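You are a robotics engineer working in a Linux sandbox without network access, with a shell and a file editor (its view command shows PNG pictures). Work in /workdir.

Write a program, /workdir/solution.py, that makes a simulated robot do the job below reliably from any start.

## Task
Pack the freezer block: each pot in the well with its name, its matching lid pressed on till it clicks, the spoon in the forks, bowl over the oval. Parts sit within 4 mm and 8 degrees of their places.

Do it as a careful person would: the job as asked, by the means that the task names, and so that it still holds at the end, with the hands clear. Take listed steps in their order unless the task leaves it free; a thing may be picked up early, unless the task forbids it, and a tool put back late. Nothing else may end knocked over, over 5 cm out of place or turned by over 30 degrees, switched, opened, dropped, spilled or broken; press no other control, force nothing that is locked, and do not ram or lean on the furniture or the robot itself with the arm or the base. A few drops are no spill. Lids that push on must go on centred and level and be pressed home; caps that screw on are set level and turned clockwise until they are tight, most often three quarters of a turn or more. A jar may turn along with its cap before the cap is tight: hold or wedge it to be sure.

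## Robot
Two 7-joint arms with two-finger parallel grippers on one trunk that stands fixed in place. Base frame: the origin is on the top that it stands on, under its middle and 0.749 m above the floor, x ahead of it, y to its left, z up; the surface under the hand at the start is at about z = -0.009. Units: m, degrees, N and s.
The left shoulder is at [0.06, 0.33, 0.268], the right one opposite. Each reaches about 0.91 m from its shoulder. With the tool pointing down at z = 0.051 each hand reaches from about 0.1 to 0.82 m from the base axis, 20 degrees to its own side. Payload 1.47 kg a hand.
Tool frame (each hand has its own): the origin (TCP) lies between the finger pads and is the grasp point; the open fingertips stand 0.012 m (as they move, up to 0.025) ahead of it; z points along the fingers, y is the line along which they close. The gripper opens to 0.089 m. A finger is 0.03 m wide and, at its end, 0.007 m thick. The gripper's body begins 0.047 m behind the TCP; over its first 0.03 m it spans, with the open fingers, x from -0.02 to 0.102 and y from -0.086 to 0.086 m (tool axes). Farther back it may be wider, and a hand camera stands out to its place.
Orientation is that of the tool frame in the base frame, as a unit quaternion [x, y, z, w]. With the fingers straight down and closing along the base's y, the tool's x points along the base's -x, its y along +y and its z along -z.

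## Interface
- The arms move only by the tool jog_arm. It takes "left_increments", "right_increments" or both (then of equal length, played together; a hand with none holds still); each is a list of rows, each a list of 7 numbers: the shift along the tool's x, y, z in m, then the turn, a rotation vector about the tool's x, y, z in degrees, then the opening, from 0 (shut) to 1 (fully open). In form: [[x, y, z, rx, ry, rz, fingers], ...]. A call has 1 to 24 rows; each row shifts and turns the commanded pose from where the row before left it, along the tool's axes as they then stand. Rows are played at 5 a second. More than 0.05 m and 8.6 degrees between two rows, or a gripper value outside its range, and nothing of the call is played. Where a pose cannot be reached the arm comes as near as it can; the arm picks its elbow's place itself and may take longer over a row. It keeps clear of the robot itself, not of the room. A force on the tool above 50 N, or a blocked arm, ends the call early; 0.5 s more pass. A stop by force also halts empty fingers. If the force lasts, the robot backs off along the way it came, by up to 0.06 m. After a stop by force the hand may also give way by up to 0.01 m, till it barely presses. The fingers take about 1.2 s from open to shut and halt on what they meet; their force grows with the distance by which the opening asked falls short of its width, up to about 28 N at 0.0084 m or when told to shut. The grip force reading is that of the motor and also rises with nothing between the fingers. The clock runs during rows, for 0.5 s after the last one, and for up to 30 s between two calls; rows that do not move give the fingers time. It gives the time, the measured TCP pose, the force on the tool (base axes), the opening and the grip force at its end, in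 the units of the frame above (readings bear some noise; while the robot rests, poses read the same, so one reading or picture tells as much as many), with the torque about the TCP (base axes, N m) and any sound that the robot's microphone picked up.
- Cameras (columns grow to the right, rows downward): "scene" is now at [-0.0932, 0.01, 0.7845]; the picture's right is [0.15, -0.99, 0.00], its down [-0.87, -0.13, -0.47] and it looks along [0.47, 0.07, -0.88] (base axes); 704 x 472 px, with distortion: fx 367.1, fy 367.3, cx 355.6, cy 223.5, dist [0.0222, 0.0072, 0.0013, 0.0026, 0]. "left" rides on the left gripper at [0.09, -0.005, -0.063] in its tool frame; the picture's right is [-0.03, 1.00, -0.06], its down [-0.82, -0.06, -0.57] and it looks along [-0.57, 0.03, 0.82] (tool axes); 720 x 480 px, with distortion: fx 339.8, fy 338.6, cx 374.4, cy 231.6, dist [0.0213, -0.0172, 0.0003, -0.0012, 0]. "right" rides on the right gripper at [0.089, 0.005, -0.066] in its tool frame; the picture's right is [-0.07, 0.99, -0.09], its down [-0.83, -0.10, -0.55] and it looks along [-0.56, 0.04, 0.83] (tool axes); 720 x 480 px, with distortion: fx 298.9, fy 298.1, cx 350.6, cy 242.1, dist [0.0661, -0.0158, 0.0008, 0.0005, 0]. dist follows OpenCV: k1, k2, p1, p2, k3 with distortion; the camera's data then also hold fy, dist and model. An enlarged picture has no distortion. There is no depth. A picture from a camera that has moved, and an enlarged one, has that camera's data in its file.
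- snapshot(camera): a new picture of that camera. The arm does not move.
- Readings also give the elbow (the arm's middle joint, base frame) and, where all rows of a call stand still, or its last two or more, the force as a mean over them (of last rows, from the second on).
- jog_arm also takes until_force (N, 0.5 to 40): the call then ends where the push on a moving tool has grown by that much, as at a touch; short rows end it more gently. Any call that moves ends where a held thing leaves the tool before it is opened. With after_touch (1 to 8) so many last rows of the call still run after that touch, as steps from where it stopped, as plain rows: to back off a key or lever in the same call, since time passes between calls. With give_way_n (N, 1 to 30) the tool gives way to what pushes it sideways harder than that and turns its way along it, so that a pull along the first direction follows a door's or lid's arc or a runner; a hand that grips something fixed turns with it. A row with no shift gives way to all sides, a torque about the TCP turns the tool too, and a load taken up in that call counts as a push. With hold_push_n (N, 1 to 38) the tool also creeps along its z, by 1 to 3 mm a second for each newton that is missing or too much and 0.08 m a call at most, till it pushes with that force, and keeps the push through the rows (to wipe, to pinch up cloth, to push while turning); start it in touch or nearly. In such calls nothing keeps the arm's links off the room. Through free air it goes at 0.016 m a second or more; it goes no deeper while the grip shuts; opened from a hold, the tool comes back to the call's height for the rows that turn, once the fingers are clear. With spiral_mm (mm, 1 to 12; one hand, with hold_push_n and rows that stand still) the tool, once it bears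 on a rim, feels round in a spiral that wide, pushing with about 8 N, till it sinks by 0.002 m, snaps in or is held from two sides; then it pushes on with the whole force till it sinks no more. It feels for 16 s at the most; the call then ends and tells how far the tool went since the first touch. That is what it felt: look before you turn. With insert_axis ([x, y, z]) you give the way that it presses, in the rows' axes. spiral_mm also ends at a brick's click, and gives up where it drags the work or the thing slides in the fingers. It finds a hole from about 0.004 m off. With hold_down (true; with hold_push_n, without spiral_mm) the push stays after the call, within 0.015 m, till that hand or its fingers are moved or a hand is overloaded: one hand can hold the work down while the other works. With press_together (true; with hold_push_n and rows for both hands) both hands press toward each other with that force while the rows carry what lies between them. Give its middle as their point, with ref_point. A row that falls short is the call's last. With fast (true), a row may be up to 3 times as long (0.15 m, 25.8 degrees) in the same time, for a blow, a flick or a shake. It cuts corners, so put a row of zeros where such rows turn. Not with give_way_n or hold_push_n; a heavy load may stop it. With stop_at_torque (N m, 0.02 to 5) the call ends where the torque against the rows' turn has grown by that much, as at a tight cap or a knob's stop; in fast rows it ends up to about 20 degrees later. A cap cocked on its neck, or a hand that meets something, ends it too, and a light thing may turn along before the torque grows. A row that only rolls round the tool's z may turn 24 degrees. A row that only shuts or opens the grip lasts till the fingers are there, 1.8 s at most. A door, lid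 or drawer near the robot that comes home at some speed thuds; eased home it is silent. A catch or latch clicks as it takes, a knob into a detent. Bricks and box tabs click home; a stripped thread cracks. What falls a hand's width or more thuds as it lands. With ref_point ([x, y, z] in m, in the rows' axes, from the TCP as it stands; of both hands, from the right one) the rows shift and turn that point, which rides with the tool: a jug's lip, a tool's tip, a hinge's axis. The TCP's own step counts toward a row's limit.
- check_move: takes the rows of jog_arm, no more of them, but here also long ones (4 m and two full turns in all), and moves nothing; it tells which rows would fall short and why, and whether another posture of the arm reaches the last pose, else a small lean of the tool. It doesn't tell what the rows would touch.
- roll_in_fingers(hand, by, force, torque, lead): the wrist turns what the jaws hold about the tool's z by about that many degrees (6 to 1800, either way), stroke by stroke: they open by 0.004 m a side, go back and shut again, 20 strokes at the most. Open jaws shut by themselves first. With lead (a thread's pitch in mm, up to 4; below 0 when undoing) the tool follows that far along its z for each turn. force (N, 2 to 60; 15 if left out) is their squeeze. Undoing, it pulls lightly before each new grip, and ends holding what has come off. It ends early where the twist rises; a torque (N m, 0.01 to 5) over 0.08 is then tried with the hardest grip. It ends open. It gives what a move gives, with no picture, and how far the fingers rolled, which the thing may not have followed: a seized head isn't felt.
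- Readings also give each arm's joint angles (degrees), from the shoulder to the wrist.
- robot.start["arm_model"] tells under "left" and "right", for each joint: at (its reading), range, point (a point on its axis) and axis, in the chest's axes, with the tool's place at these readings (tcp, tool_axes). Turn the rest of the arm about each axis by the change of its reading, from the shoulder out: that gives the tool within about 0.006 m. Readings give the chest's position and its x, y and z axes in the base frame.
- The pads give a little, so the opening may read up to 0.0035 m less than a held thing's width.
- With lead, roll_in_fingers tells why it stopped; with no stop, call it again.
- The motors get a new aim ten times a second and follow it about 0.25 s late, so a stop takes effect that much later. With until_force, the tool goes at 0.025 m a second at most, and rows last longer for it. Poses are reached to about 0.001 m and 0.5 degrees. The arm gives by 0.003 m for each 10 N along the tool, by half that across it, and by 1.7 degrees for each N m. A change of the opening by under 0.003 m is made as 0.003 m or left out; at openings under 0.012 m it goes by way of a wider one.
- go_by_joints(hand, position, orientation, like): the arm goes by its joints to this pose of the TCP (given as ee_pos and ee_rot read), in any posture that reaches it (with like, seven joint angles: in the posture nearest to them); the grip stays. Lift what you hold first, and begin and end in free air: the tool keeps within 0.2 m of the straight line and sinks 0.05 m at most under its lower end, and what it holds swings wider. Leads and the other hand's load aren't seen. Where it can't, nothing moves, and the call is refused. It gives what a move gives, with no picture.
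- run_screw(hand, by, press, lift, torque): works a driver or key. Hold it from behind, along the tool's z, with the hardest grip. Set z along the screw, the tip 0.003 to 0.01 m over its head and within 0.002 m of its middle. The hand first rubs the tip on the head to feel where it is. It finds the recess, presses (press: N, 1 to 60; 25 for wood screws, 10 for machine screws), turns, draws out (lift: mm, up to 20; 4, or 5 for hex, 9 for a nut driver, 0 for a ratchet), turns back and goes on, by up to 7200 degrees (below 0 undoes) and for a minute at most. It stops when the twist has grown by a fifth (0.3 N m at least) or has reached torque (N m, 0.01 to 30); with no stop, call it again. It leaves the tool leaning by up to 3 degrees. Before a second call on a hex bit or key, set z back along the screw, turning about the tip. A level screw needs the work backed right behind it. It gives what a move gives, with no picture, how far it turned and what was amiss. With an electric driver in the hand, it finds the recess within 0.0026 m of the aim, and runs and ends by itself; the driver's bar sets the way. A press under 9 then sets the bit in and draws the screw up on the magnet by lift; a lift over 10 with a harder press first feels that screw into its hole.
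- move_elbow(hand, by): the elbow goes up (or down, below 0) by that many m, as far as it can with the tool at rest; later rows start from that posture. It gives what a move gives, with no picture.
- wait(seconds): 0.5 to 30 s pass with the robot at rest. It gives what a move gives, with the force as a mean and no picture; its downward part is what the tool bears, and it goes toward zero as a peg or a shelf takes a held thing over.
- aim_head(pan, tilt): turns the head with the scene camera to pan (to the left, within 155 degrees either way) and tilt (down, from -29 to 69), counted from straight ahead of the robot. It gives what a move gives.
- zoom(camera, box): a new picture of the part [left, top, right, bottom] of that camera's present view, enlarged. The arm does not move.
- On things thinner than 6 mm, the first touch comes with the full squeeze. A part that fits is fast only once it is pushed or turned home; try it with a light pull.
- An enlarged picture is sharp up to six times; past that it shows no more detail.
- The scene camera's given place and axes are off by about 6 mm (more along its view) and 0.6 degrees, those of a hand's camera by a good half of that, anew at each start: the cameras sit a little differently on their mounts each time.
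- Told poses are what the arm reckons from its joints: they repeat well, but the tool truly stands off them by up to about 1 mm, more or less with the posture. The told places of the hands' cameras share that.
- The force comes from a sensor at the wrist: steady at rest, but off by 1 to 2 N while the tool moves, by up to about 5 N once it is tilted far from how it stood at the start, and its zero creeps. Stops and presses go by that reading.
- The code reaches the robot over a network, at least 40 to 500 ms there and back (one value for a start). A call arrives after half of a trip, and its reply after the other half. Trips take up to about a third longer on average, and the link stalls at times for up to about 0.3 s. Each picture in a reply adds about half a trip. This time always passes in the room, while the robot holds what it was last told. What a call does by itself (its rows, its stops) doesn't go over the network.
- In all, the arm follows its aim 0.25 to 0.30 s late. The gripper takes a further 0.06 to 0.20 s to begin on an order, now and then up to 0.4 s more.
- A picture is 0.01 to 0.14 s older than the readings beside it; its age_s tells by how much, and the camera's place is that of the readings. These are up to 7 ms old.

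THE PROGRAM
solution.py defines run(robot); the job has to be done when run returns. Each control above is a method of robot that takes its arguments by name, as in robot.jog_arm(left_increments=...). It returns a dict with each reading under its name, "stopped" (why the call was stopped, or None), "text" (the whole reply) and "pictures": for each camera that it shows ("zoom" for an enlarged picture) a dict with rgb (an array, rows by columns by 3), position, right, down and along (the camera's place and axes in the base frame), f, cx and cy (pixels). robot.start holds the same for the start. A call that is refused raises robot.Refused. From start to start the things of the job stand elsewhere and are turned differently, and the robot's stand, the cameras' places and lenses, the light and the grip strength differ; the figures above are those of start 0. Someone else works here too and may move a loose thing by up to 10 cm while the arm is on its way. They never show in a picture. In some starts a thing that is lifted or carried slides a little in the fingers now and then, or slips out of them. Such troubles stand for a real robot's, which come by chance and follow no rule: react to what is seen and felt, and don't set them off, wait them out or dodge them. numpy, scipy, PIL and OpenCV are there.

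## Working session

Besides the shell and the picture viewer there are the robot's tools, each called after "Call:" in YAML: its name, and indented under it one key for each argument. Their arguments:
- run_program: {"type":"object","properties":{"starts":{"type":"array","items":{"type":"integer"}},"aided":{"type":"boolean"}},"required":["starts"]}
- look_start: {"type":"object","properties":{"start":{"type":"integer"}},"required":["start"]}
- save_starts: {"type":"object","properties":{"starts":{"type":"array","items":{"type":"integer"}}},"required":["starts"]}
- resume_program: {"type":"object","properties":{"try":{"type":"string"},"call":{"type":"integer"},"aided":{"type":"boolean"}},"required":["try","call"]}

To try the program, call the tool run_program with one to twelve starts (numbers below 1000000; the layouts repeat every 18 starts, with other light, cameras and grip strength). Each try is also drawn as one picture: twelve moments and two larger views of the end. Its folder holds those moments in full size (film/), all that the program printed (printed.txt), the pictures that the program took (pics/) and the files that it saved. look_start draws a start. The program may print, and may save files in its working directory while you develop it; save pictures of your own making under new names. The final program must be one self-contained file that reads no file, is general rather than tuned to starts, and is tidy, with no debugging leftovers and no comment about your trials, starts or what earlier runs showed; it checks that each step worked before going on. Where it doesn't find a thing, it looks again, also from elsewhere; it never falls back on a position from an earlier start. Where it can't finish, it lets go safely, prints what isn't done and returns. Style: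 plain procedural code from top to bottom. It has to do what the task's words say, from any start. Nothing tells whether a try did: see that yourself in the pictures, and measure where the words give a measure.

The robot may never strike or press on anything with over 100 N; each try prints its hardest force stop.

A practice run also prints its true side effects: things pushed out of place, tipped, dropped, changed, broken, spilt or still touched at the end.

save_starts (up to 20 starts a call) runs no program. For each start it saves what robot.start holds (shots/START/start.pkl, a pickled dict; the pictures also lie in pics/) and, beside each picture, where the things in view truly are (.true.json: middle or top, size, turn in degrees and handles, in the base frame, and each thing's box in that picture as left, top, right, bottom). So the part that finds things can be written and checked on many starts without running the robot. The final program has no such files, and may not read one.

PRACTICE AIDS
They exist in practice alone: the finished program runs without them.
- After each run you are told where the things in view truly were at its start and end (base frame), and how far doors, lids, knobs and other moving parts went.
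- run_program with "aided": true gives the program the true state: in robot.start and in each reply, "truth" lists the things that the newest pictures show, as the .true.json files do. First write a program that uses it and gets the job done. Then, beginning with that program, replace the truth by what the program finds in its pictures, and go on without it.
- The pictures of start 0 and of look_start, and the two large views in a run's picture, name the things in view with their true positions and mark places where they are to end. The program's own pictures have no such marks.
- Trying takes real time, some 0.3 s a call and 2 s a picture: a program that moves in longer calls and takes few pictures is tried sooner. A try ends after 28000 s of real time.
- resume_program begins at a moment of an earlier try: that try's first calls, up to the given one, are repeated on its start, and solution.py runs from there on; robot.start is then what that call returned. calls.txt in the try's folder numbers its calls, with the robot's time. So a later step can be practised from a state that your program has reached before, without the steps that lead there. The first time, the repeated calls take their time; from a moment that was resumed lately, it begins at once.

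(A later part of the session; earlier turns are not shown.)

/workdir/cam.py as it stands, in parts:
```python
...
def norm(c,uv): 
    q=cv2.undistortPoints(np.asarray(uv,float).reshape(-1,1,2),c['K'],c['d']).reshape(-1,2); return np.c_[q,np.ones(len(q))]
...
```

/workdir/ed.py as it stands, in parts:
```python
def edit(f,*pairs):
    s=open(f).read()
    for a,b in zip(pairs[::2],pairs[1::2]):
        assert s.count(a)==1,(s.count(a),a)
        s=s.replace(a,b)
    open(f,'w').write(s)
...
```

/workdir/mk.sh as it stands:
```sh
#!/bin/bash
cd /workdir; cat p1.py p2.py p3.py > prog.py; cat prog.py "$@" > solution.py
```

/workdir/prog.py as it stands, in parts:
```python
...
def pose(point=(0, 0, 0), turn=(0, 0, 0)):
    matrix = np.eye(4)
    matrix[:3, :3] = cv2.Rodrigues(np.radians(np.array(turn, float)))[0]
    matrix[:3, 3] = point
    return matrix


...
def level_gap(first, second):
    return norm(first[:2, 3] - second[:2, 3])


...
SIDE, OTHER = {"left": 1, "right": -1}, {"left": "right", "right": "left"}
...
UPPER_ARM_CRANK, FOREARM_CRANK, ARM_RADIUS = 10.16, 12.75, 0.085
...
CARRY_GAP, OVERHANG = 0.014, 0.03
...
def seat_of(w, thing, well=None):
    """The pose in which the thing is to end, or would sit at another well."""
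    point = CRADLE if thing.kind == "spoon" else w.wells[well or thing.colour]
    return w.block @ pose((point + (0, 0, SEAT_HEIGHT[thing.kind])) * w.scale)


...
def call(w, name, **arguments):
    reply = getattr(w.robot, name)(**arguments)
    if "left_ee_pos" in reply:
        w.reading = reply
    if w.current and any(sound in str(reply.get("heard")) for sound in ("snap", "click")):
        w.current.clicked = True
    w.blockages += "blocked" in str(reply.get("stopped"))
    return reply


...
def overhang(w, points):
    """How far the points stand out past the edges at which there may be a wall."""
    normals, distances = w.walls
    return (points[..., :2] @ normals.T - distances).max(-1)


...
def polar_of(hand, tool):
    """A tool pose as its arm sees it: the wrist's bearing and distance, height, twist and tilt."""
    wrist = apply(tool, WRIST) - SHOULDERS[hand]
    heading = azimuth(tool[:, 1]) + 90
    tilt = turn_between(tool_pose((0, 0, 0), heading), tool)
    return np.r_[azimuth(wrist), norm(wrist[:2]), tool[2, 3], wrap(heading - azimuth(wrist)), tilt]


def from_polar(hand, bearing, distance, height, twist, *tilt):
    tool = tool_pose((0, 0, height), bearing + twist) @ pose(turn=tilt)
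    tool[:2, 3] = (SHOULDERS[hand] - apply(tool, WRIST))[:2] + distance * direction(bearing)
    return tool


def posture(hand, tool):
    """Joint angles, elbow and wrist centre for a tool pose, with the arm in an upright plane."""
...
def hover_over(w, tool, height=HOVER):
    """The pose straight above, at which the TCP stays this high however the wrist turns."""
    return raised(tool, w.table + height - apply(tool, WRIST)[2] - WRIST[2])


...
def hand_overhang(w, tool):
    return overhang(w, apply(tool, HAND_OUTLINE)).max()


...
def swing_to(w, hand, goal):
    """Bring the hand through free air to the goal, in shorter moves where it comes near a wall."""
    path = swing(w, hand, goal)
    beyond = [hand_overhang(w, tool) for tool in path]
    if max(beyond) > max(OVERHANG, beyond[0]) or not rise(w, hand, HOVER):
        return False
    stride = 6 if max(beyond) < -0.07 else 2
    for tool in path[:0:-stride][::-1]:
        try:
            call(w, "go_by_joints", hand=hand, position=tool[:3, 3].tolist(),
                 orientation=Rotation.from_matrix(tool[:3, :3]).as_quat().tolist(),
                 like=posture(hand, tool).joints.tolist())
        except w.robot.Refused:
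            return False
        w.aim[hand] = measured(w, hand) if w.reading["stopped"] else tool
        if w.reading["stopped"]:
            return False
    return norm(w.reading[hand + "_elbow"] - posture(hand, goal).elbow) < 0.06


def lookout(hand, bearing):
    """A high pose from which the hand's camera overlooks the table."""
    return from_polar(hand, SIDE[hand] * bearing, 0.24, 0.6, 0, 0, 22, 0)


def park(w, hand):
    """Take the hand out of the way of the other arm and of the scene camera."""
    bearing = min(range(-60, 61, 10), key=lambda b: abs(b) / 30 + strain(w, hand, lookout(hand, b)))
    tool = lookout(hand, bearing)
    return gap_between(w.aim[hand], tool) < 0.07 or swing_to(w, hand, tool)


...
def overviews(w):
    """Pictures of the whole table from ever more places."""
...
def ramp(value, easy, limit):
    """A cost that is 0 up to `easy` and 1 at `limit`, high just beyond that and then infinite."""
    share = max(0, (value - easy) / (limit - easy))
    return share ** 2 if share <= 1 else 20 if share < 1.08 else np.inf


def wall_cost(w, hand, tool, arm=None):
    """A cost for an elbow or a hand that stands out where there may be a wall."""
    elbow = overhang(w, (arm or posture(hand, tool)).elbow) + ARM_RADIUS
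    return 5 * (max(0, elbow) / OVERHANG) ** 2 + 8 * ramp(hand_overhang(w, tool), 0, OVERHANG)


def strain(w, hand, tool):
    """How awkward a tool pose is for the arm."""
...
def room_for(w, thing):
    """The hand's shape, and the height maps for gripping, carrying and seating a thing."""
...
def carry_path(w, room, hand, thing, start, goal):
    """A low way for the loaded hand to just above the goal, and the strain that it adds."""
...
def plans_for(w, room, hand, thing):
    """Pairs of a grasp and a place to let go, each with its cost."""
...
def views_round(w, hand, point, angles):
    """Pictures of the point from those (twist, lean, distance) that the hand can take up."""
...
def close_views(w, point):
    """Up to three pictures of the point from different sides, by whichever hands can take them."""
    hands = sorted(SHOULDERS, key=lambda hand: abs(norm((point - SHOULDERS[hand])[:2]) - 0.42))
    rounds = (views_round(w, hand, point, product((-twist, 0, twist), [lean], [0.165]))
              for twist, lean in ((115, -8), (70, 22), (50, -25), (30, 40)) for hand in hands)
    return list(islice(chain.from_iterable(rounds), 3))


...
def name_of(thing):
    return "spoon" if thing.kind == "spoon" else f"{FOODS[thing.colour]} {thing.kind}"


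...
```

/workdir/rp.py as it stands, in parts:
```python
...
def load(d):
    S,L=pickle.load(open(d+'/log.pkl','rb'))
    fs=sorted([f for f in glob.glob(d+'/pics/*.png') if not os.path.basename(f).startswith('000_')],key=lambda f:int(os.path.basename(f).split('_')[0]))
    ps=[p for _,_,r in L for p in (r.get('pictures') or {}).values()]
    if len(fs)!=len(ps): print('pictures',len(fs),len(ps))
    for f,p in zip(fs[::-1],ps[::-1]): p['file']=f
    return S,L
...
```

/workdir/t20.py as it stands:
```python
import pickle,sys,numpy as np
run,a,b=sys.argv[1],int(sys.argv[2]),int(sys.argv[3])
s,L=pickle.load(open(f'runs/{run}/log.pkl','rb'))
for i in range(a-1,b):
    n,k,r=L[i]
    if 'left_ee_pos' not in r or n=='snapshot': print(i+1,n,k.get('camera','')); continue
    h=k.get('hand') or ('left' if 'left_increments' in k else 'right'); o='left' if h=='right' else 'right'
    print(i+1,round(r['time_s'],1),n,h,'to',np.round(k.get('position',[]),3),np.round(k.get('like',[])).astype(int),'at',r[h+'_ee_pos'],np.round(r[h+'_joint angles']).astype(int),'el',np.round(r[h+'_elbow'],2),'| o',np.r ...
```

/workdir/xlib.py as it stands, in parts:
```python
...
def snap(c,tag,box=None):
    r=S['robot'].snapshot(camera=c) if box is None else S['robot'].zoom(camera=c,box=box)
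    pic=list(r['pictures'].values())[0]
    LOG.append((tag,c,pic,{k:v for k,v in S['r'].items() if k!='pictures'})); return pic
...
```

```bash
cd /workdir && python t20.py 033_start67 214 224 | cut -c1-250; python - <<'E'
rows=[l.split() for l in open('/workdir/runs/032_start67/calls.txt')]
t=0;out=''
for r in rows:
    n,tt,k=int(r[0]),float(r[1]),r[3]
    if k=='check_move': out+='\n%d: '%n
    out+={'snapshot':'s','zoom':'z','check_move':'c'}.get(k) or '%s%.1f'%(k[0].upper(),tt-t)
    out+=' '; t=tt
print(out)
E
grep -h -B3 -A3 "STOP.*force" runs/02[3-9]_*/log.txt runs/03*/log.txt | cut -c1-200 | head -50
```

```text
214 346.3 go_by_joints right to [-0.002  0.116  0.167] [  89    0    0  129   28   53 -105] at [-0.0026, 0.1157, 0.1663] [  81    0    8  129   28   53 -105] el [ 0.06 -0.28  0.56] | o [0.39 0.33 0.6 ] [-0.02  0.33  0.55] 
215 snapshot right
216 357.0 jog_arm right to [] [] at [-0.0018, 0.1166, 0.1752] [  81    0    8  128   28   54 -104] el [ 0.06 -0.28  0.56] | o [0.39 0.33 0.6 ] [-0.02  0.33  0.55] 
217 359.2 go_by_joints right to [0.219 0.067 0.317] [ 59 -20   0 127  21  62 -66] at [0.2196, 0.0672, 0.3173] [ 58 -20   1 127  21  63 -67] el [ 0.03 -0.37  0.56] | o [0.39 0.33 0.6 ] [-0.02  0.33  0.55] 
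218 361.6 go_by_joints right to [ 0.393 -0.33   0.6  ] [  0 -26   0  84   0 100   0] at [0.3923, -0.331, 0.5999] [  0 -26   0  84   0 100   0] el [-0.02 -0.33  0.56] | o [0.39 0.33 0.6 ] [-0.02  0.33  0.55] 
219 363.6 go_by_joints left to [0.191 0.075 0.379] [ 59 -45   0 132   4  83 -24] at [0.1909, 0.0751, 0.3787] [ 58 -45   1 132   5  83 -25] el [-0.03  0.47  0.51] | o [ 0.39 -0.33  0.6 ] [-0.02 -0.33  0.56] 
220 365.2 go_by_joints left to [-0.055  0.114  0.157] [118 -44   0 165   0  59 -48] at [0.1042, 0.0787, 0.2507] [ 81 -41   2 148  -3  78 -30] el [0.03 0.48 0.52] | o [ 0.39 -0.33  0.6 ] [-0.02 -0.33  0.56] stopped (left hand): the arm was blocked (ar
221 367.6 go_by_joints left to [-0.052  0.114  0.161] [111 -52   0 170  10  56 -60] at [-0.0525, 0.1141, 0.161] [110 -52   1 170  11  56 -60] el [0.13 0.52 0.49] | o [ 0.39 -0.33  0.6 ] [-0.02 -0.33  0.56] 
222 check_move 
223 snapshot left
224 369.7 jog_arm left to [] [] at [-0.0529, 0.1142, 0.1055] [112 -43   1 176  13  42 -63] el [0.12 0.48 0.52] | o [ 0.39 -0.33  0.6 ] [-0.02 -0.33  0.56] 
s s s G3.6 G3.7 s s s s z G3.6 s G1.7 s J1.4 G2.9 s G3.2 s J1.4 G1.7 s G3.4 G1.2 G2.8 s G1.9 s J1.4 G4.5 s J1.3 G1.6 s G2.0 G3.0 s z z z z z z z z z z z z z z s s G3.3 s G3.0 s G3.0 s G3.3 G1.8 G2.1 s G3.0 s G2.9 s G3.9 G2.7 G2.2 
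71: c s J1.7 s J3.1 J1.7 s 
78: c J3.5 s J1.5 J3.4 J1.5 J1.5 s J3.7 G1.2 G2.8 G1.3 G2.8 
91: c s J2.5 s J1.4 J3.0 G2.6 
98: c s J1.9 s J3.5 J1.7 s 
105: c J5.4 s J1.6 J3.2 J1.5 J1.5 s J3.6 G2.4 
115: c s J1.7 s J3.1 J1.7 s 
122: c J5.6 J2.1 s J1.6 J2.0 J6.6 J1.3 J1.5 J1.6 s J3.7 G1.4 G2.1 
136: c s J1.8 s J3.7 J1.8 s 
143: c J5.5 s J1.6 J3.2 J1.5 J1.7 s J3.7 G1.4 G2.2 G3.2 
155: c s J1.8 s J3.3 J1.8 s 
162: c J5.4 J1.3 J1.4 G2.9 G3.0 J1.7 s G3.1 s G3.1 s G10.7 
175: c s J1.7 s J3.1 J1.7 s 
182: c J2.3 s J1.6 J3.3 J1.7 J1.6 s J3.7 G2.3 G2.7 
193: c s J1.7 s J3.1 J2.3 s 
200: c J4.5 s J1.7 J2.1 J3.0 J1.5 J1.5 J1.5 s J3.1 G1.3 G2.7 G2.1 
214: c s J2.1 s J3.1 J1.7 s 
221: c J4.4 s J1.5 J2.3 J1.3 J1.3 s 
229: c J1.7 J1.4 J2.1 J2.7 J2.8 J1.3 J3.3 G1.3 
238: c s J2.1 s J3.1 J1.9 s 
245: c J5.6 J3.3 s J1.5 J2.2 J1.5 J1.3 s 
254: c J2.0 J1.3 J2.2 J2.5 J3.2 J1.3 J2.6 G2.0 G2.0 
264: c s J2.1 s J3.1 J1.7 s 
271: c J5.5 J1.7 s J1.4 J2.2 J1.5 J1.5 s 
280: c J1.9 J1.5 J2.1 J2.7 J2.9 J1.3 J3.4 G1.6 G2.0 
290: c s J2.1 s J3.0 J1.7 s 
297: c J2.9 s J1.5 J2.3 J1.5 J1.3 s 
305: c J1.9 J1.3 J2.1 J2.6 J2.9 J1.5 J3.0 G2.2 G2.1 
315: c s J2.1 s J3.1 J1.7 s 
322: c J5.5 J2.1 s J1.5 J2.3 J1.5 J1.3 s 
331: c J1.9 J1.3 J2.2 J2.6 J3.0 J1.4 J2.8 G2.5 
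340: c s J3.0 s J2.9 J1.7 s 
347: c J5.5 J3.3 s J1.5 J2.2 J1.5 J1.4 s 
356: c J1.9 J1.1 J2.2 J2.6 J3.0 J1.3 J1.7 G1.4 G2.1 G2.0 G2.1 
368: c s J2.1 s J3.1 J1.7 s 
375: c J5.5 J2.6 J1.9 J1.3 G2.2 J2.3 s G1.8 G1.7 G1.6 s G1.7 G1.5 G1.7 s G8.7 
392: c s J1.9 s J2.9 J1.9 s 
399: c J5.6 J1.3 s J1.6 J2.8 J1.6 J1.5 s J1.5 G2.9 s z 
293 545s   track tomato lid [110.9, -230.6, 4.9] tilt 0.0 err [0.9, 0.4, 0.9] truetilt 0 0.02
295 549s   track tomato lid [110.1, -230.9, 4.9] tilt 0.0 err [0.1, 0.1, 0.9] truetilt 0 0.02
296 552s    move True {'until_force': 6} left [123.9, -222.0, 29.1] w61.9 F[-0.2, 0.1, 0.2] J[70, 31, 7, 114, 42, 35, 72] off [-0.1, 0.8, 0.1]
297 554s    STOP stopped in row 1 (left hand): the force on the tool passed its limit at 50 N (the readings are from after the stop); the commanded pose is now the measured one
297 554s    move False {} left [125.7, -223.5, 35.0] w31.2 F[0.2, 1.5, 5.3] J[70, 30, 7, 114, 42, 36, 72] off [1.7, -0.9, 6.0]
297 554s   pick False left [125.7, -223.5, 35.0] w31.2 F[0.2, 1.5, 5.3] J[70, 30, 7, 114, 42, 36, 72]
298 555s    STOP stopped in row 2 (left hand): the held thing left the tool; the commanded pose is now the measured one
--
272 473s    move True {'until_force': 6} left [549.8, 356.4, 47.9] w60.0 F[0.1, 0.3, 0.3] J[-2, 20, -1, 124, 1, 36, -4] off [-0.0, -0.0, -0.1]
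273 475s   pick True left [549.9, 356.4, 48.1] w47.6 F[0.3, 0.1, 0.9] J[-2, 20, -1, 124, 1, 36, -4]
277 483s SPOILT pumpkin pot 100
281 490s    STOP stopped (right hand): the force on the tool passed its limit at 72 N (the readings are from after the stop); the commanded pose is now the measured one
281 490s   SWING FAILED [24.43, 0.53, 0.18, -110.32, -0.0, -8.0, -0.0] right [490.5, -256.6, 506.9] w60.9 F[-0.8, 0.1, -0.5] J[8, -14, 1, 91, 2, 87, 32]
290 506s   INSPECT True pumpkin pot [528.6, -79.6, 20.0] tilt 0.0 TUMBLED err [-0.4, 0.4, 1.0] truetilt 0 0.16
293 516s PLAN pumpkin pot ('right', [28.13, 0.53, 0.05, 1.87, 0.0, 0.0, -0.0])
```

```bash
cd /workdir && cat > solution.py <<'E'
def run(robot):
    s = robot.start
    print(s["time_s"], s.get("stopped"), s.get("heard"))
    for h in ("left", "right"):
        print(h, s[h + "_ee_pos"], s[h + "_width"], s[h + "_contact_force"], s[h + "_joint angles"])
E
```

```text
(no output)
```

Call:
resume_program:
  try: "032_start67"
  call: 377

```text
start 67: the program ran to its end; ended at 596 s after 0 calls; force stops 0; side effects: none; picture: runs/034_start67/film.png
truly, at the start (base frame, m): freezer block middle [0.286, -0.137, 0.015], turned 164.0 degrees; carrot pot middle [0.218, 0.07, 0.02], turned -5.0 degrees; pea pot middle [0.288, 0.046, 0.02], turned -77.0 degrees; beetroot pot middle [-0.002, 0.124, 0.02], turned -166.0 degrees; pumpkin pot middle [0.349, 0.233, 0.02], turned -22.0 degrees; tomato pot middle [0.244, 0.23, 0.02], turned 33.0 degrees; lentil pot middle [0.388, 0.085, 0.02], turned -133.0 degrees; weaning spoon middle [-0.053, -0.441, 0.004], turned 1.0 degrees; orange pot lid middle [-0.051, -0.234, 0.003], turned -76.0 degrees; green pot lid middle [0.324, -0.499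, 0.003], turned 34.0 degrees; purple pot lid middle [0.04, -0.131, 0.003], turned 31.0 degrees; red pot lid middle [0.264, -0.352, 0.003], turned -146.0 degrees; brown pot lid middle [0.47, -0.406, 0.003], turned 14.0 degrees
truly, at the end (base frame, m): freezer block middle [0.287, -0.138, 0.015], turned 164.0 degrees; carrot pot middle [0.346, -0.219, 0.028], turned -47.0 degrees; pea pot middle [0.271, -0.197, 0.028], turned -88.0 degrees; beetroot pot middle [0.194, -0.174, 0.028], turned 173.0 degrees; pumpkin pot middle [0.369, -0.141, 0.028], turned -55.0 degrees; tomato pot middle [0.293, -0.119, 0.028], turned 8.0 degrees; lentil pot middle [0.217, -0.096, 0.028], turned -150.0 degrees; weaning spoon middle [0.446, -0.342, 0.004], turned 126.0 degrees; orange pot lid middle [0.346, -0.219, 0.051], turned 164.0 degrees; green pot lid middle [0.271, -0.197, 0.051], turned 93.0 degrees; purple pot lid middle [0.194, -0.174, 0.051], turned 14.0 degrees; yellow pot lid middle [0.369, -0.141, 0.051], turned -157.0 degrees; red pot lid middle [0.293, -0.119, 0.051], turned -109.0 degrees; brown pot lid middle [0.217, -0.096, 0.051], turned 73.0 degrees
595.6 stopped in row 8 (right hand): the held thing left the tool; the commanded pose is now the measured one None
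left [0.3925, 0.3289, 0.6001] 0.0628 [-0.7, 0.3, 0.6] [0.1, -26.1, 0.1, 84.5, 0.0, 99.5, 0.1]
right [0.4645, -0.2596, 0.0425] 0.0 [0.1, 0.7, 0.2] [-47.0, 31.2, 50.1, 123.7, -5.8, 55.2, 50.4]
```

Call:
resume_program:
  try: "032_start67"
  call: 391

```text
start 67: the program ran to its end; ended at 626 s after 0 calls; force stops 0; side effects: none; picture: runs/035_start67/film.png
truly, at the start (base frame, m): freezer block middle [0.286, -0.137, 0.015], turned 164.0 degrees; carrot pot middle [0.218, 0.07, 0.02], turned -5.0 degrees; pea pot middle [0.288, 0.046, 0.02], turned -77.0 degrees; beetroot pot middle [-0.002, 0.124, 0.02], turned -166.0 degrees; pumpkin pot middle [0.349, 0.233, 0.02], turned -22.0 degrees; tomato pot middle [0.244, 0.23, 0.02], turned 33.0 degrees; lentil pot middle [0.388, 0.085, 0.02], turned -133.0 degrees; weaning spoon middle [-0.053, -0.441, 0.004], turned 1.0 degrees; orange pot lid middle [-0.051, -0.234, 0.003], turned -76.0 degrees; green pot lid middle [0.324, -0.499, 0.003], turned 34.0 degrees; purple pot lid middle [0.04, -0.131, 0.003], turned 31.0 degrees; red pot lid middle [0.264, -0.352, 0.003], turned -146.0 degrees; brown pot lid middle [0.47, -0.406, 0.003], turned 14.0 degrees
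truly, at the end (base frame, m): freezer block middle [0.287, -0.138, 0.015], turned 164.0 degrees; carrot pot middle [0.346, -0.219, 0.028], turned -47.0 degrees; pea pot middle [0.271, -0.197, 0.028], turned -88.0 degrees; beetroot pot middle [0.194, -0.174, 0.028], turned 173.0 degrees; pumpkin pot middle [0.369, -0.141, 0.028], turned -55.0 degrees; tomato pot middle [0.293, -0.119, 0.028], turned 8.0 degrees; lentil pot middle [0.217, -0.096, 0.028], turned -150.0 degrees; weaning spoon middle [0.474, -0.305, 0.004], turned 75.0 degrees; orange pot lid middle [0.346, -0.219, 0.051], turned 164.0 degrees; green pot lid middle [0.271, -0.197, 0.051], turned 93.0 degrees; purple pot lid middle [0.194, -0.174, 0.051], turned 14.0 degrees; yellow pot lid middle [0.369, -0.141, 0.051], turned -157.0 degrees; red pot lid middle [0.293, -0.119, 0.051], turned -109.0 degrees; brown pot lid middle [0.217, -0.096, 0.051], turned 73.0 degrees
625.6 None None
left [0.3926, 0.3289, 0.6001] 0.0628 [-0.9, 0.0, 0.6] [0.1, -26.1, 0.1, 84.5, 0.0, 99.5, 0.1]
right [0.4708, -0.2509, 0.1568] 0.0885 [0.0, 0.5, -0.1] [7.9, -4.3, 2.9, 134.3, 0.4, 50.1, 52.6]
```

Call:
resume_program:
  try: "032_start67"
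  call: 198

```text
start 67: the program ran to its end; ended at 305 s after 0 calls; force stops 0; side effects: wean pot lentil is still touched; picture: runs/036_start67/film.png
truly, at the start (base frame, m): freezer block middle [0.286, -0.137, 0.015], turned 164.0 degrees; carrot pot middle [0.218, 0.07, 0.02], turned -5.0 degrees; pea pot middle [0.288, 0.046, 0.02], turned -77.0 degrees; beetroot pot middle [-0.002, 0.124, 0.02], turned -166.0 degrees; pumpkin pot middle [0.349, 0.233, 0.02], turned -22.0 degrees; tomato pot middle [0.244, 0.23, 0.02], turned 33.0 degrees; lentil pot middle [0.388, 0.085, 0.02], turned -133.0 degrees; weaning spoon middle [-0.053, -0.441, 0.004], turned 1.0 degrees; orange pot lid middle [-0.051, -0.234, 0.003], turned -76.0 degrees; green pot lid middle [0.324, -0.499, 0.003], turned 34.0 degrees; purple pot lid middle [0.04, -0.131, 0.003], turned 31.0 degrees; red pot lid middle [0.264, -0.352, 0.003], turned -146.0 degrees; brown pot lid middle [0.47, -0.406, 0.003], turned 14.0 degrees
truly, at the end (base frame, m): freezer block middle [0.287, -0.139, 0.015], turned 164.0 degrees; carrot pot middle [0.345, -0.22, 0.028], turned -47.0 degrees; pea pot middle [0.27, -0.198, 0.028], turned -88.0 degrees; beetroot pot middle [0.194, -0.175, 0.028], turned 173.0 degrees; pumpkin pot middle [0.367, -0.141, 0.028], turned -55.0 degrees; tomato pot middle [0.292, -0.12, 0.028], turned 8.0 degrees; lentil pot middle [0.388, 0.085, 0.02], turned -133.0 degrees; weaning spoon middle [-0.053, -0.441, 0.004], turned 1.0 degrees; orange pot lid middle [-0.051, -0.234, 0.003], turned -76.0 degrees; green pot lid middle [0.324, -0.499, 0.003], turned 34.0 degrees; purple pot lid middle [0.04, -0.131, 0.003], turned 31.0 degrees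; yellow pot lid middle [0.119, -0.528, 0.003], turned 109.0 degrees; red pot lid middle [0.264, -0.352, 0.003], turned -146.0 degrees; brown pot lid middle [0.47, -0.406, 0.003], turned 14.0 degrees; desk calendar middle [0.615, 0.342, 0.058], turned -110.0 degrees
304.9 None None
left [0.3872, 0.0858, 0.0488] 0.0493 [0.5, 0.0, 2.7] [34.7, 7.8, 2.0, 141.6, -0.7, 30.7, -3.0]
right [0.3929, -0.33, 0.6] 0.0615 [0.2, 0.6, 0.5] [0.1, -25.8, 0.0, 84.1, -0.1, 99.8, 0.1]
```

Call:
resume_program:
  try: "032_start67"
  call: 380

```text
start 67: the program ran to its end; ended at 605 s after 0 calls; force stops 0; side effects: wean spoon is still touched; picture: runs/037_start67/film.png
truly, at the start (base frame, m): freezer block middle [0.286, -0.137, 0.015], turned 164.0 degrees; carrot pot middle [0.218, 0.07, 0.02], turned -5.0 degrees; pea pot middle [0.288, 0.046, 0.02], turned -77.0 degrees; beetroot pot middle [-0.002, 0.124, 0.02], turned -166.0 degrees; pumpkin pot middle [0.349, 0.233, 0.02], turned -22.0 degrees; tomato pot middle [0.244, 0.23, 0.02], turned 33.0 degrees; lentil pot middle [0.388, 0.085, 0.02], turned -133.0 degrees; weaning spoon middle [-0.053, -0.441, 0.004], turned 1.0 degrees; orange pot lid middle [-0.051, -0.234, 0.003], turned -76.0 degrees; green pot lid middle [0.324, -0.499, 0.003], turned 34.0 degrees; purple pot lid middle [0.04, -0.131, 0.003], turned 31.0 degrees; red pot lid middle [0.264, -0.352, 0.003], turned -146.0 degrees; brown pot lid middle [0.47, -0.406, 0.003], turned 14.0 degrees
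truly, at the end (base frame, m): freezer block middle [0.287, -0.138, 0.015], turned 164.0 degrees; carrot pot middle [0.346, -0.219, 0.028], turned -47.0 degrees; pea pot middle [0.271, -0.197, 0.028], turned -88.0 degrees; beetroot pot middle [0.194, -0.174, 0.028], turned 173.0 degrees; pumpkin pot middle [0.369, -0.141, 0.028], turned -55.0 degrees; tomato pot middle [0.293, -0.119, 0.028], turned 8.0 degrees; lentil pot middle [0.217, -0.096, 0.028], turned -150.0 degrees; weaning spoon middle [0.478, -0.308, 0.167], turned 74.0 degrees; orange pot lid middle [0.346, -0.219, 0.051], turned 164.0 degrees; green pot lid middle [0.271, -0.197, 0.051], turned 93.0 degrees; purple pot lid middle [0.194, -0.174, 0.051], turned 14.0 degrees; yellow pot lid middle [0.369, -0.141, 0.051], turned -157.0 degrees; red pot lid middle [0.293, -0.119, 0.051], turned -109.0 degrees; brown pot lid middle [0.217, -0.096, 0.051], turned 73.0 degrees
604.5 None None
left [0.3926, 0.3288, 0.6001] 0.0628 [-0.7, 0.1, 0.4] [0.1, -26.1, 0.1, 84.4, 0.0, 99.5, 0.1]
right [0.4875, -0.2765, 0.1822] 0.014 [0.2, 0.8, -0.2] [0.9, -6.2, 3.0, 132.7, 10.1, 51.0, 103.7]
```

```bash
cd /workdir && sed -n '374,393p' runs/032_start67/calls.txt | tr '\n' ';'; echo; ls runs/032_start67/pics | grep png | tail -14 | tr '\n' ' '; python - <<'E'
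import glob,cv2,numpy as np
f=sorted(glob.glob('/workdir/runs/032_start67/pics/*.png'))
print(len(f))
sel=f[-10:-4]
ims=[cv2.resize(cv2.imread(x),(420,280)) for x in sel]
cv2.imwrite('/workdir/o.png',np.vstack([np.hstack(ims[:3]),np.hstack(ims[3:])]))
print(sel)
E
```

```text
374 587.2 s snapshot;375 587.8 s check_move;376 593.3 s jog_arm;377 595.9 s jog_arm;378 597.8 s jog_arm;379 599.1 s jog_arm;380 601.3 s go_by_joints;381 603.6 s jog_arm;382 603.7 s snapshot;383 605.5 s go_by_joints;384 607.2 s go_by_joints;385 608.8 s go_by_joints;386 609.0 s snapshot;387 610.7 s go_by_joints;388 612.2 s go_by_joints;389 613.9 s go_by_joints;390 614.0 s snapshot;391 622.7 s go_by_joints;392 622.8 s check_move;393 623.0 s snapshot;
393_right.png 408_right.png 410_right.png 413_scene.png 421_right.png 425_right.png 429_right.png 433_right.png 435_right.png 438_scene.png 442_right.png 447_right.png 450_scene.png 451_zoom.png 124
['/workdir/runs/032_start67/pics/421_right.png', '/workdir/runs/032_start67/pics/425_right.png', '/workdir/runs/032_start67/pics/429_right.png', '/workdir/runs/032_start67/pics/433_right.png', '/workdir/runs/032_start67/pics/435_right.png', '/workdir/runs/032_start67/pics/438_scene.png']
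```

View /workdir/o.png

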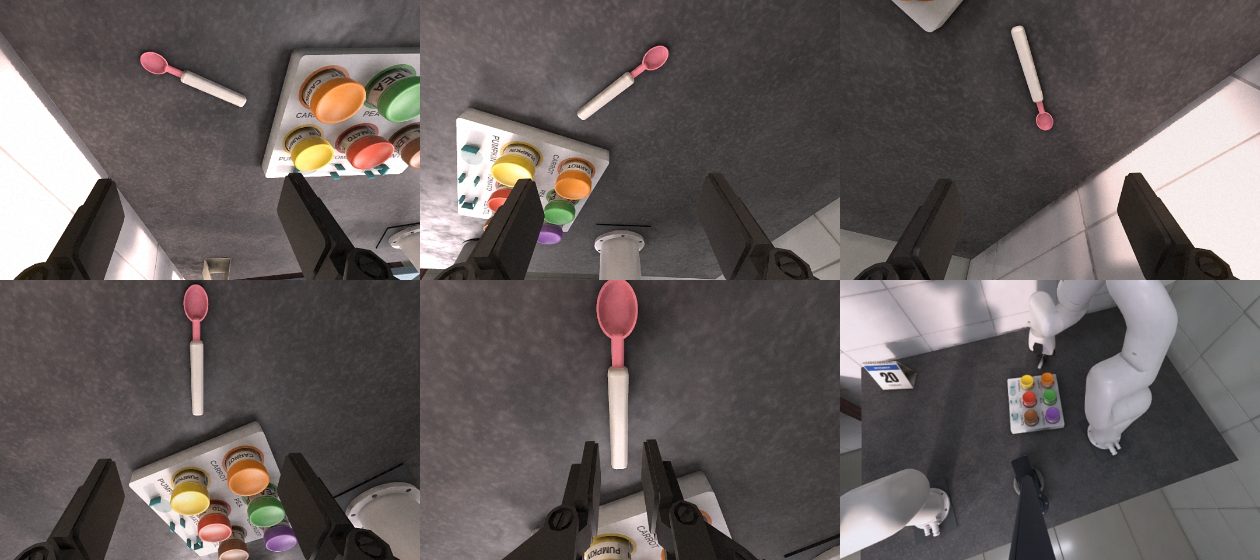

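```bash
cd /workdir && python - <<'E'
import pickle,glob,numpy as np,re
out=[];ex=None
for d in sorted(glob.glob('runs/029*')+glob.glob('runs/031*')+glob.glob('runs/033*')):
    s,L=pickle.load(open(d+'/log.pkl','rb'))
    for i,(n,k,r) in enumerate(L):
        if k.get('until_force',0)>=30:
            h='left' if 'left_increments' in k else 'right'
            out.append((round(float(np.linalg.norm(r[h+'_contact_force'])),1),round(float(np.linalg.norm(L[i-1][2][h+'_contact_force'])),1),re.findall(r'[\d.]+ N',r['stopped'] or ''),round(r['time_s']-L[i-1][2]['time_s'],1),d[5:],i+1)); ex=r['stopped'] or ex
out.sort(reverse=True); print(len(out),ex); print(*out[:8],sep='\n'); print(np.percentile([o[0] for o in out],[0,10,50,90,100]))
print([o for o in out if '033_start67' in o[4]])
s,L=pickle.load(open('runs/033_start67/log.pkl','rb'));t=0;o=''
for i,(n,k,r) in enumerate(L):
    tt=r.get('time_s',t)
    if n=='check_move': o+='\n%d: '%(i+1)
    o+=({'snapshot':'s','zoom':'z','check_move':'c'}.get(n) or '%s%.1f'%(n[0].upper(),tt-t))+' '; t=tt
o=o.split('\n'); print(*o[:8],'...',*o[-24:],sep='\n')
E
```

```text
162 stopped in row 11 (right hand): the force on the tool changed by as much as was asked; the commanded pose now lies on the row's line, as far along as the tool got
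(7.5, 1.5, [], 3.1, '031_start51', 352)
(6.9, 1.6, [], 3.8, '029_start29', 395)
(6.2, 1.4, [], 4.3, '029_start37', 295)
(6.1, 0.6, [], 3.3, '033_start67', 390)
(6.0, 1.1, [], 3.4, '031_start50', 263)
(5.6, 1.4, [], 3.0, '033_start67', 492)
(5.4, 1.1, [], 3.0, '031_start16', 336)
(5.4, 0.3, [], 3.2, '031_start49', 307)
[0.4  1.21 3.   4.6  7.5 ]
[(6.1, 0.6, [], 3.3, '033_start67', 390), (5.6, 1.4, [], 3.0, '033_start67', 492), (4.6, 1.3, [], 2.8, '033_start67', 416), (4.1, 0.9, [], 2.9, '033_start67', 365), (3.1, 0.7, [], 2.8, '033_start67', 441), (2.8, 1.0, [], 3.1, '033_start67', 467)]
s s s G4.5 G3.6 s s s s z G5.6 s G1.9 s J1.5 G3.0 s G3.3 s J1.5 G1.6 s G3.5 G1.4 G2.9 s G2.0 s J1.6 G4.5 s J1.6 G1.5 s G3.2 G3.6 s z z z z z z z z z z z z z z s s G10.2 s G3.2 s G3.1 s G3.4 G1.6 G2.2 s G3.1 s G3.1 s G4.1 G2.8 G2.2 
71: c s J2.1 s J3.4 J1.8 s 
78: c J4.2 s J1.7 J3.4 J1.5 J1.6 s J4.0 G1.1 G2.2 G1.5 G2.0 
91: c s J2.0 s J3.3 J1.7 s 
98: c J5.5 s J2.2 J3.4 J1.5 J1.6 s J4.1 G1.6 
108: c s J2.1 s J3.3 J1.7 s 
115: c J6.2 J2.2 s J1.9 J3.5 J1.5 J1.6 s J4.1 G1.2 G2.8 
127: c s J3.2 s J3.9 J1.7 s 
...
304: c s J2.0 s J3.3 J1.7 s 
311: c J6.3 J1.7 s J1.7 J2.2 J3.1 J1.5 J1.5 J1.5 s J3.8 G1.7 
324: c s J2.0 s J3.5 J1.7 s 
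331: c J5.0 s J1.7 J2.4 J3.1 J1.5 J1.7 J1.5 s J3.2 G1.4 G1.9 G2.3 
345: c s J2.4 s J3.3 J1.7 s 
352: c J5.0 s J1.7 J2.2 J1.6 J1.3 s 
360: c J2.7 J1.3 J2.1 J2.9 J2.9 J1.3 J3.3 G1.3 
369: c s J2.4 s J3.1 J1.7 s 
376: c J6.2 J3.4 s J1.6 J2.4 J1.5 J1.3 s 
385: c J2.8 J1.3 J2.1 J2.7 J3.3 J1.3 J2.5 G2.0 G2.0 
395: c s J2.4 s J3.3 J1.7 s 
402: c J6.2 J1.9 s J1.7 J2.3 J1.5 J1.5 s 
411: c J3.2 J1.5 J2.1 J2.7 J2.8 J1.3 J3.4 G1.6 G2.0 
421: c s J2.5 s J3.3 J1.7 s 
428: c J3.6 s J1.7 J2.2 J1.5 J1.3 s 
436: c J2.8 J1.3 J2.1 J2.6 J2.8 J1.3 J2.7 G2.3 G2.0 
446: c s J2.4 s J3.2 J1.8 s 
453: c J6.1 J2.3 s J1.8 J2.3 J1.5 J1.4 s 
462: c J2.7 J1.3 J2.1 J2.6 J3.1 J1.3 J2.9 G2.4 
471: c s J3.5 s J3.2 J1.8 s 
478: c J6.2 J3.5 s J1.7 J2.2 J1.5 J1.3 s 
487: c J2.7 J1.1 J2.2 J2.6 J3.0 J1.3 J1.8 G1.5 G2.1 G2.0 G2.1 
499: c s J2.4 s J3.2 J1.8 s 
506: c J6.2 J5.6 J2.5 s J1.8 J2.8 J1.5 J1.7 s J1.7 G3.1 G2.7 s z 
```

```bash
cd /workdir && ./mk.sh && cmp solution.py final_032.py && cat ed.py sn.py && grep -n "swing(\|wall_cost\|lookout(" p2.py p3.py
```

```text
def edit(f,*pairs):
    s=open(f).read()
    for a,b in zip(pairs[::2],pairs[1::2]):
        assert s.count(a)==1,(s.count(a),a)
        s=s.replace(a,b)
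    open(f,'w').write(s)
def redef(f,new):
    import re
    s=open(f).read()
    for part in re.split(r'\n\n\n(?=def )',new.strip('\n')):
        name=part.split('(')[0]+'('
        a=s.index('\n'+name)+1; m=s.find('\n\n\n',a); b=m if m>0 else len(s.rstrip('\n'))
        s=s[:a]+part+s[b:]
    open(f,'w').write(s)
import prog,pickle,zlib,rp
from prog import *
np.set_printoptions(suppress=True,linewidth=200,precision=2)
class Fake:
    class Refused(Exception): pass
    def __init__(s,L,n): s.L,s.n=L,n
    def __getattr__(s,name):
        def f(**k):
            m,_,r=s.L[s.n]; s.n+=1; assert m==name,(m,name,s.n)
            return dict(r,pictures={c:rp.rgb(p) for c,p in (r.get('pictures') or {}).items()})
        return f
def tname(t): return 'weaning spoon' if t.kind=='spoon' else FOODS[t.colour]+' pot' if t.kind=='pot' else t.colour+' pot lid'
def view_at(w,L,n):
    """view of call number n (1-based)"""
    keep=w.reading
    w.reading=next(r for _,_,r in L[n-1::-1] if 'left_ee_pos' in r)
    (c,p),=L[n-1][2]['pictures'].items(); v=make_view(w,L[n-1][1]['camera'],rp.rgb(p)); w.reading=keep; return v
def snaps(run,*names):
    S,L=rp.load('runs/'+run)
    for name,n,z in pickle.load(open(f'runs/{run}/snap.pkl','rb')):
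        if name in names:
            d,a,T=pickle.loads(zlib.decompress(z)); w=SimpleNamespace(**d); w.robot=Fake(L,n); w.L=L; w.current=None; w.blockages=0; w.play=getattr(w,"play",prog.PLAY)
            for t in w.things: t.regrips=getattr(t,"regrips",0); t.held=getattr(t,"held",t is getattr(w,"held",0))
            yield n,w,a,T
def patch_im(w,v,t,place,size=64,margin=.007):
    p=cut_patch(w,v,t,place,margin,size); r=render(w,p,t,place,1.3); f=lambda x:cv2.resize(np.float32(x).reshape(size,size,-1),(256,256),interpolation=cv2.INTER_NEAREST)
    g=np.dstack(np.meshgrid(*[np.linspace(-.5,size-.5,256)]*2)); im=sample(v.rgb,project(v,apply(p.pose,np.dstack([(g-p.centre)/p.focal,np.ones((256,256))]))))[...,::-1]
    return np.hstack([np.clip(im*1.3,0,255),255*f(np.c_[1-p.weight,abs(p.target),abs(r)])]).astype(np.uint8)
p2.py:115:def swing(w, hand, goal):
p2.py:126:    path = swing(w, hand, goal)
p2.py:144:def lookout(hand, bearing):
p2.py:151:    bearing = min(range(-60, 61, 10), key=lambda b: abs(b) / 30 + strain(w, hand, lookout(hand, b)))
p2.py:152:    tool = lookout(hand, bearing)
p2.py:172:            tool = lookout(camera, bearing)
p2.py:173:            if wall_cost(w, camera, tool) > 5 or not travel(w, camera, tool):
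p2.py:188:def wall_cost(w, hand, tool, arm=None):
p2.py:205:    return sum(costs) + wall_cost(w, hand, tool, arm)
p2.py:415:            approach = swing(w, hand, hover_over(w, grasp))[1:]
p2.py:416:            cost += max(wall_cost(w, hand, tool) for tool in approach)
p2.py:451:        fits = pose_cost(w, maps, body, hand, tool) < 40 and wall_cost(w, hand, tool) < 10
```

```bash
cd /workdir && cp prog.py prog_old.py && python - <<'E'
from ed import *
edit('p2.py',
'''def swing(w, hand, goal):
    """The way to the goal round the shoulder, above the table and clear of the head's stand."""
    ends = np.array([polar_of(hand, tool) for tool in (w.aim[hand], goal)])
''','''def swing(w, hand, start, goal):
    """The way to the goal round the shoulder, above the table and clear of the head's stand."""
    ends = np.array([polar_of(hand, tool) for tool in (start, goal)])
''',
'''    path = swing(w, hand, goal)
''','''    path = swing(w, hand, w.aim[hand], goal)
''',
'''    stride = 6 if max(beyond) < -0.07 else 2
''','''    stride = 2 if max(beyond) > -0.07 or any(wall_cost(w, hand, tool) for tool in path) else 6
''',
'''def park(w, hand):
    """Take the hand out of the way of the other arm and of the scene camera."""
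    bearing = min(range(-60, 61, 10), key=lambda b: abs(b) / 30 + strain(w, hand, lookout(hand, b)))
    tool = lookout(hand, bearing)
''','''def resting_pose(w, hand):
    bearing = min(range(-60, 61, 10), key=lambda b: abs(b) / 30 + strain(w, hand, lookout(hand, b)))
    return lookout(hand, bearing)


def park(w, hand):
    """Take the hand out of the way of the other arm and of the scene camera."""
    tool = resting_pose(w, hand)
''',
'if wall_cost(w, camera, tool) > 5 or not','if trip_cost(w, camera, tool) > 10 or not',
'''    elbow = overhang(w, (arm or posture(hand, tool)).elbow) + ARM_RADIUS
    return 5 * (max(0, elbow) / OVERHANG) ** 2 + 8 * ramp(hand_overhang(w, tool), 0, OVERHANG)
''','''    elbow = max(0, overhang(w, (arm or posture(hand, tool)).elbow) + ARM_RADIUS) / OVERHANG
    return 5 * elbow ** 2 + 30 * (elbow > 1.4) + 8 * ramp(hand_overhang(w, tool), 0, OVERHANG)


def trip_cost(w, hand, goal):
    """The highest wall cost on the way to the goal and from there back to rest."""
    way = swing(w, hand, w.aim[hand], goal)[1:] + swing(w, hand, goal, resting_pose(w, hand))
    return max(wall_cost(w, hand, tool) for tool in way)
''',
'''            approach = swing(w, hand, hover_over(w, grasp))[1:]
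            cost += max(wall_cost(w, hand, tool) for tool in approach)
''','''            cost += trip_cost(w, hand, hover_over(w, grasp))
''',
'< 40 and wall_cost(w, hand, tool) < 10','< 40 and trip_cost(w, hand, tool) < 10')
E
./mk.sh; cat > t22.py <<'E'
import sys,glob,pickle,zlib,numpy as np,prog,prog_old
from types import SimpleNamespace
from multiprocessing import Pool
def one(d):
    z=pickle.load(open(d+'/snap.pkl','rb'))[0][2]; out=[]
    for P in (prog_old,prog):
        w=SimpleNamespace(**pickle.loads(zlib.decompress(z))[0])
        rest={h:prog.resting_pose(w,h) for h in P.SHOULDERS}
        def travel(w,h,g):
            w.aim[P.OTHER[h]]=rest[P.OTHER[h]]
            path=prog.swing(w,h,w.aim[h],g); b=[P.hand_overhang(w,t) for t in path]
            if max(b)>max(.03,b[0]): return False
            w.aim[h]=g; return True
        P.travel=travel; P.set_fingers=lambda *a:0; P.look=lambda w,h:h[0]; P.park_both=lambda w:w.aim.update(rest); P.note_bare_table=lambda *a:0
        w.aim=dict(rest)
        ang=[(-110,0,.16),(-55,25,.17),(0,-15,.2),(55,25,.17),(110,0,.16)]
        c=[len(list(P.views_round(w,h,w.block[:3,3],ang))) for h in('right','left')]
        v=''
        for t in w.things:
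            w.aim=dict(rest); v+=str(len(P.close_views(w,t.pose[:3,3]))) if t.pose is not None else '-'
        out.append((c,v,''.join(P.overviews(w))))
    return d[5:],int(d.split('start')[1])%18,out
if __name__=='__main__':
    D=sorted(sum([glob.glob(f'runs/{p}_start*') for p in sys.argv[1:]],[]))
    for d,l,o in Pool(4).map(one,D):
        if o[0]!=o[1] or min(o[1][0])<3 or set(o[1][1])!={'3'}: print(d,l,o[0],o[1] if o[0]!=o[1] else '=')
E
export OMP_NUM_THREADS=1 OPENBLAS_NUM_THREADS=1; time python t22.py 028 029 030 031 033
```

```text
028_start44 8 ([3, 5], '3333333333333', 'slrlll') ([3, 5], '3333333333333', 'slrlrll')
028_start47 11 ([5, 5], '3333333333333', 'slrlrll') ([5, 5], '3333333333332', 'slrlrll')
029_start23 5 ([5, 5], '3333333333333', 'slrlrrr') ([5, 5], '3333333333333', 'slrlrlrr')
029_start29 11 ([5, 5], '3333333333333', 'slrlrll') ([5, 5], '3333333333332', 'slrlrll')
031_start49 13 ([5, 4], '3333333333333', 'slrlrrr') ([5, 4], '3333333333333', 'slrlrlrr')
real	0m48.282s
user	1m26.354s
sys	0m2.486s
```

```bash
cd /workdir && cat > t23.py <<'E'
import sys,glob,pickle,zlib,numpy as np,prog,prog_old
from types import SimpleNamespace
from multiprocessing import Pool
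def one(d):
    out=[]
    for name,n,z in pickle.load(open(d+'/snap.pkl','rb')):
        if name!='plan_pick': continue
        res=[]
        for P in (prog_old,prog):
            dd,a,_=pickle.loads(zlib.decompress(z)); w=SimpleNamespace(**dd); t=a[0]
            room=P.room_for(w,t); plans=[p for h in P.SHOULDERS for p in P.plans_for(w,room,h,t)]; r=None
            while plans:
                p=min(plans,key=lambda p:p.cost)
                if p.cost==np.inf: break
                if p.path is None: p.path,m=P.carry_path(w,room,p.hand,t,p.grasp,p.goal); p.cost+=m
                else:
                    g=P.hover_over(w,p.grasp); way=prog.swing(w,p.hand,w.aim[p.hand],g)[1:]+[p.grasp,*p.path,p.goal]
                    e=max(P.overhang(w,P.posture(p.hand,x).elbow)+.085 for x in way)
                    r=(p.hand[0],round(P.polar_of(p.hand,p.grasp)[5]),'seat' if P.level_gap(p.goal,P.seat_of(w,t))<.06 else 'relay',round(p.cost),round(float(e),3)); break
            res.append(r)
        if (res[0] and res[0][:3])!=(res[1] and res[1][:3]) or (res[1] and res[1][4]>.04): out.append(f'{d[5:]} {n} {P.name_of(t)} {res[0]} -> {res[1]}')
    return out
if __name__=='__main__':
    w=SimpleNamespace(**pickle.loads(zlib.decompress(pickle.load(open('runs/033_start72/snap.pkl','rb'))[0][2]))[0])
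    w.aim['right']=prog.resting_pose(w,'right'); print(prog.trip_cost(w,'right',prog.from_polar('right',125.48,.24,.15,-127.7,0,22,0)))
    for o in Pool(4).map(one,['runs/'+a for a in sys.argv[1:]],1): print(*o,sep='\n') if o else 0
E
export OMP_NUM_THREADS=1 OPENBLAS_NUM_THREADS=1; time python t23.py 033_start72 033_start67 029_start26 029_start27 029_start29 029_start54 031_start51 028_start47
```

```text
80.26371700179484
033_start67 160 beetroot pot ('l', 10, 'relay', 52, 0.053) -> ('r', 70, 'relay', 67, -0.306)
028_start47 741 lentil lid ('r', -10, 'seat', 3, 0.004) -> ('l', 0, 'seat', 4, -0.442)
028_start47 796 spoon ('r', -20, 'seat', 19, 0.025) -> ('r', -27, 'relay', 24, 0.022)
real	5m6.134s
user	7m26.683s
sys	0m3.418s
```

```bash
cd /workdir && python - <<'E'
from ed import *
edit('p1.py',
'''    w.blockages += "blocked" in str(reply.get("stopped"))
''','''    if w.current and "left the tool" in str(reply.get("stopped")):
        print(f"The {name_of(w.current)} slipped out of the fingers.")
    w.blockages += "blocked" in str(reply.get("stopped"))
''')
E
./mk.sh dev.py; python -m py_compile solution.py; awk 'length>100' prog.py | wc -l
```

```text
0
```

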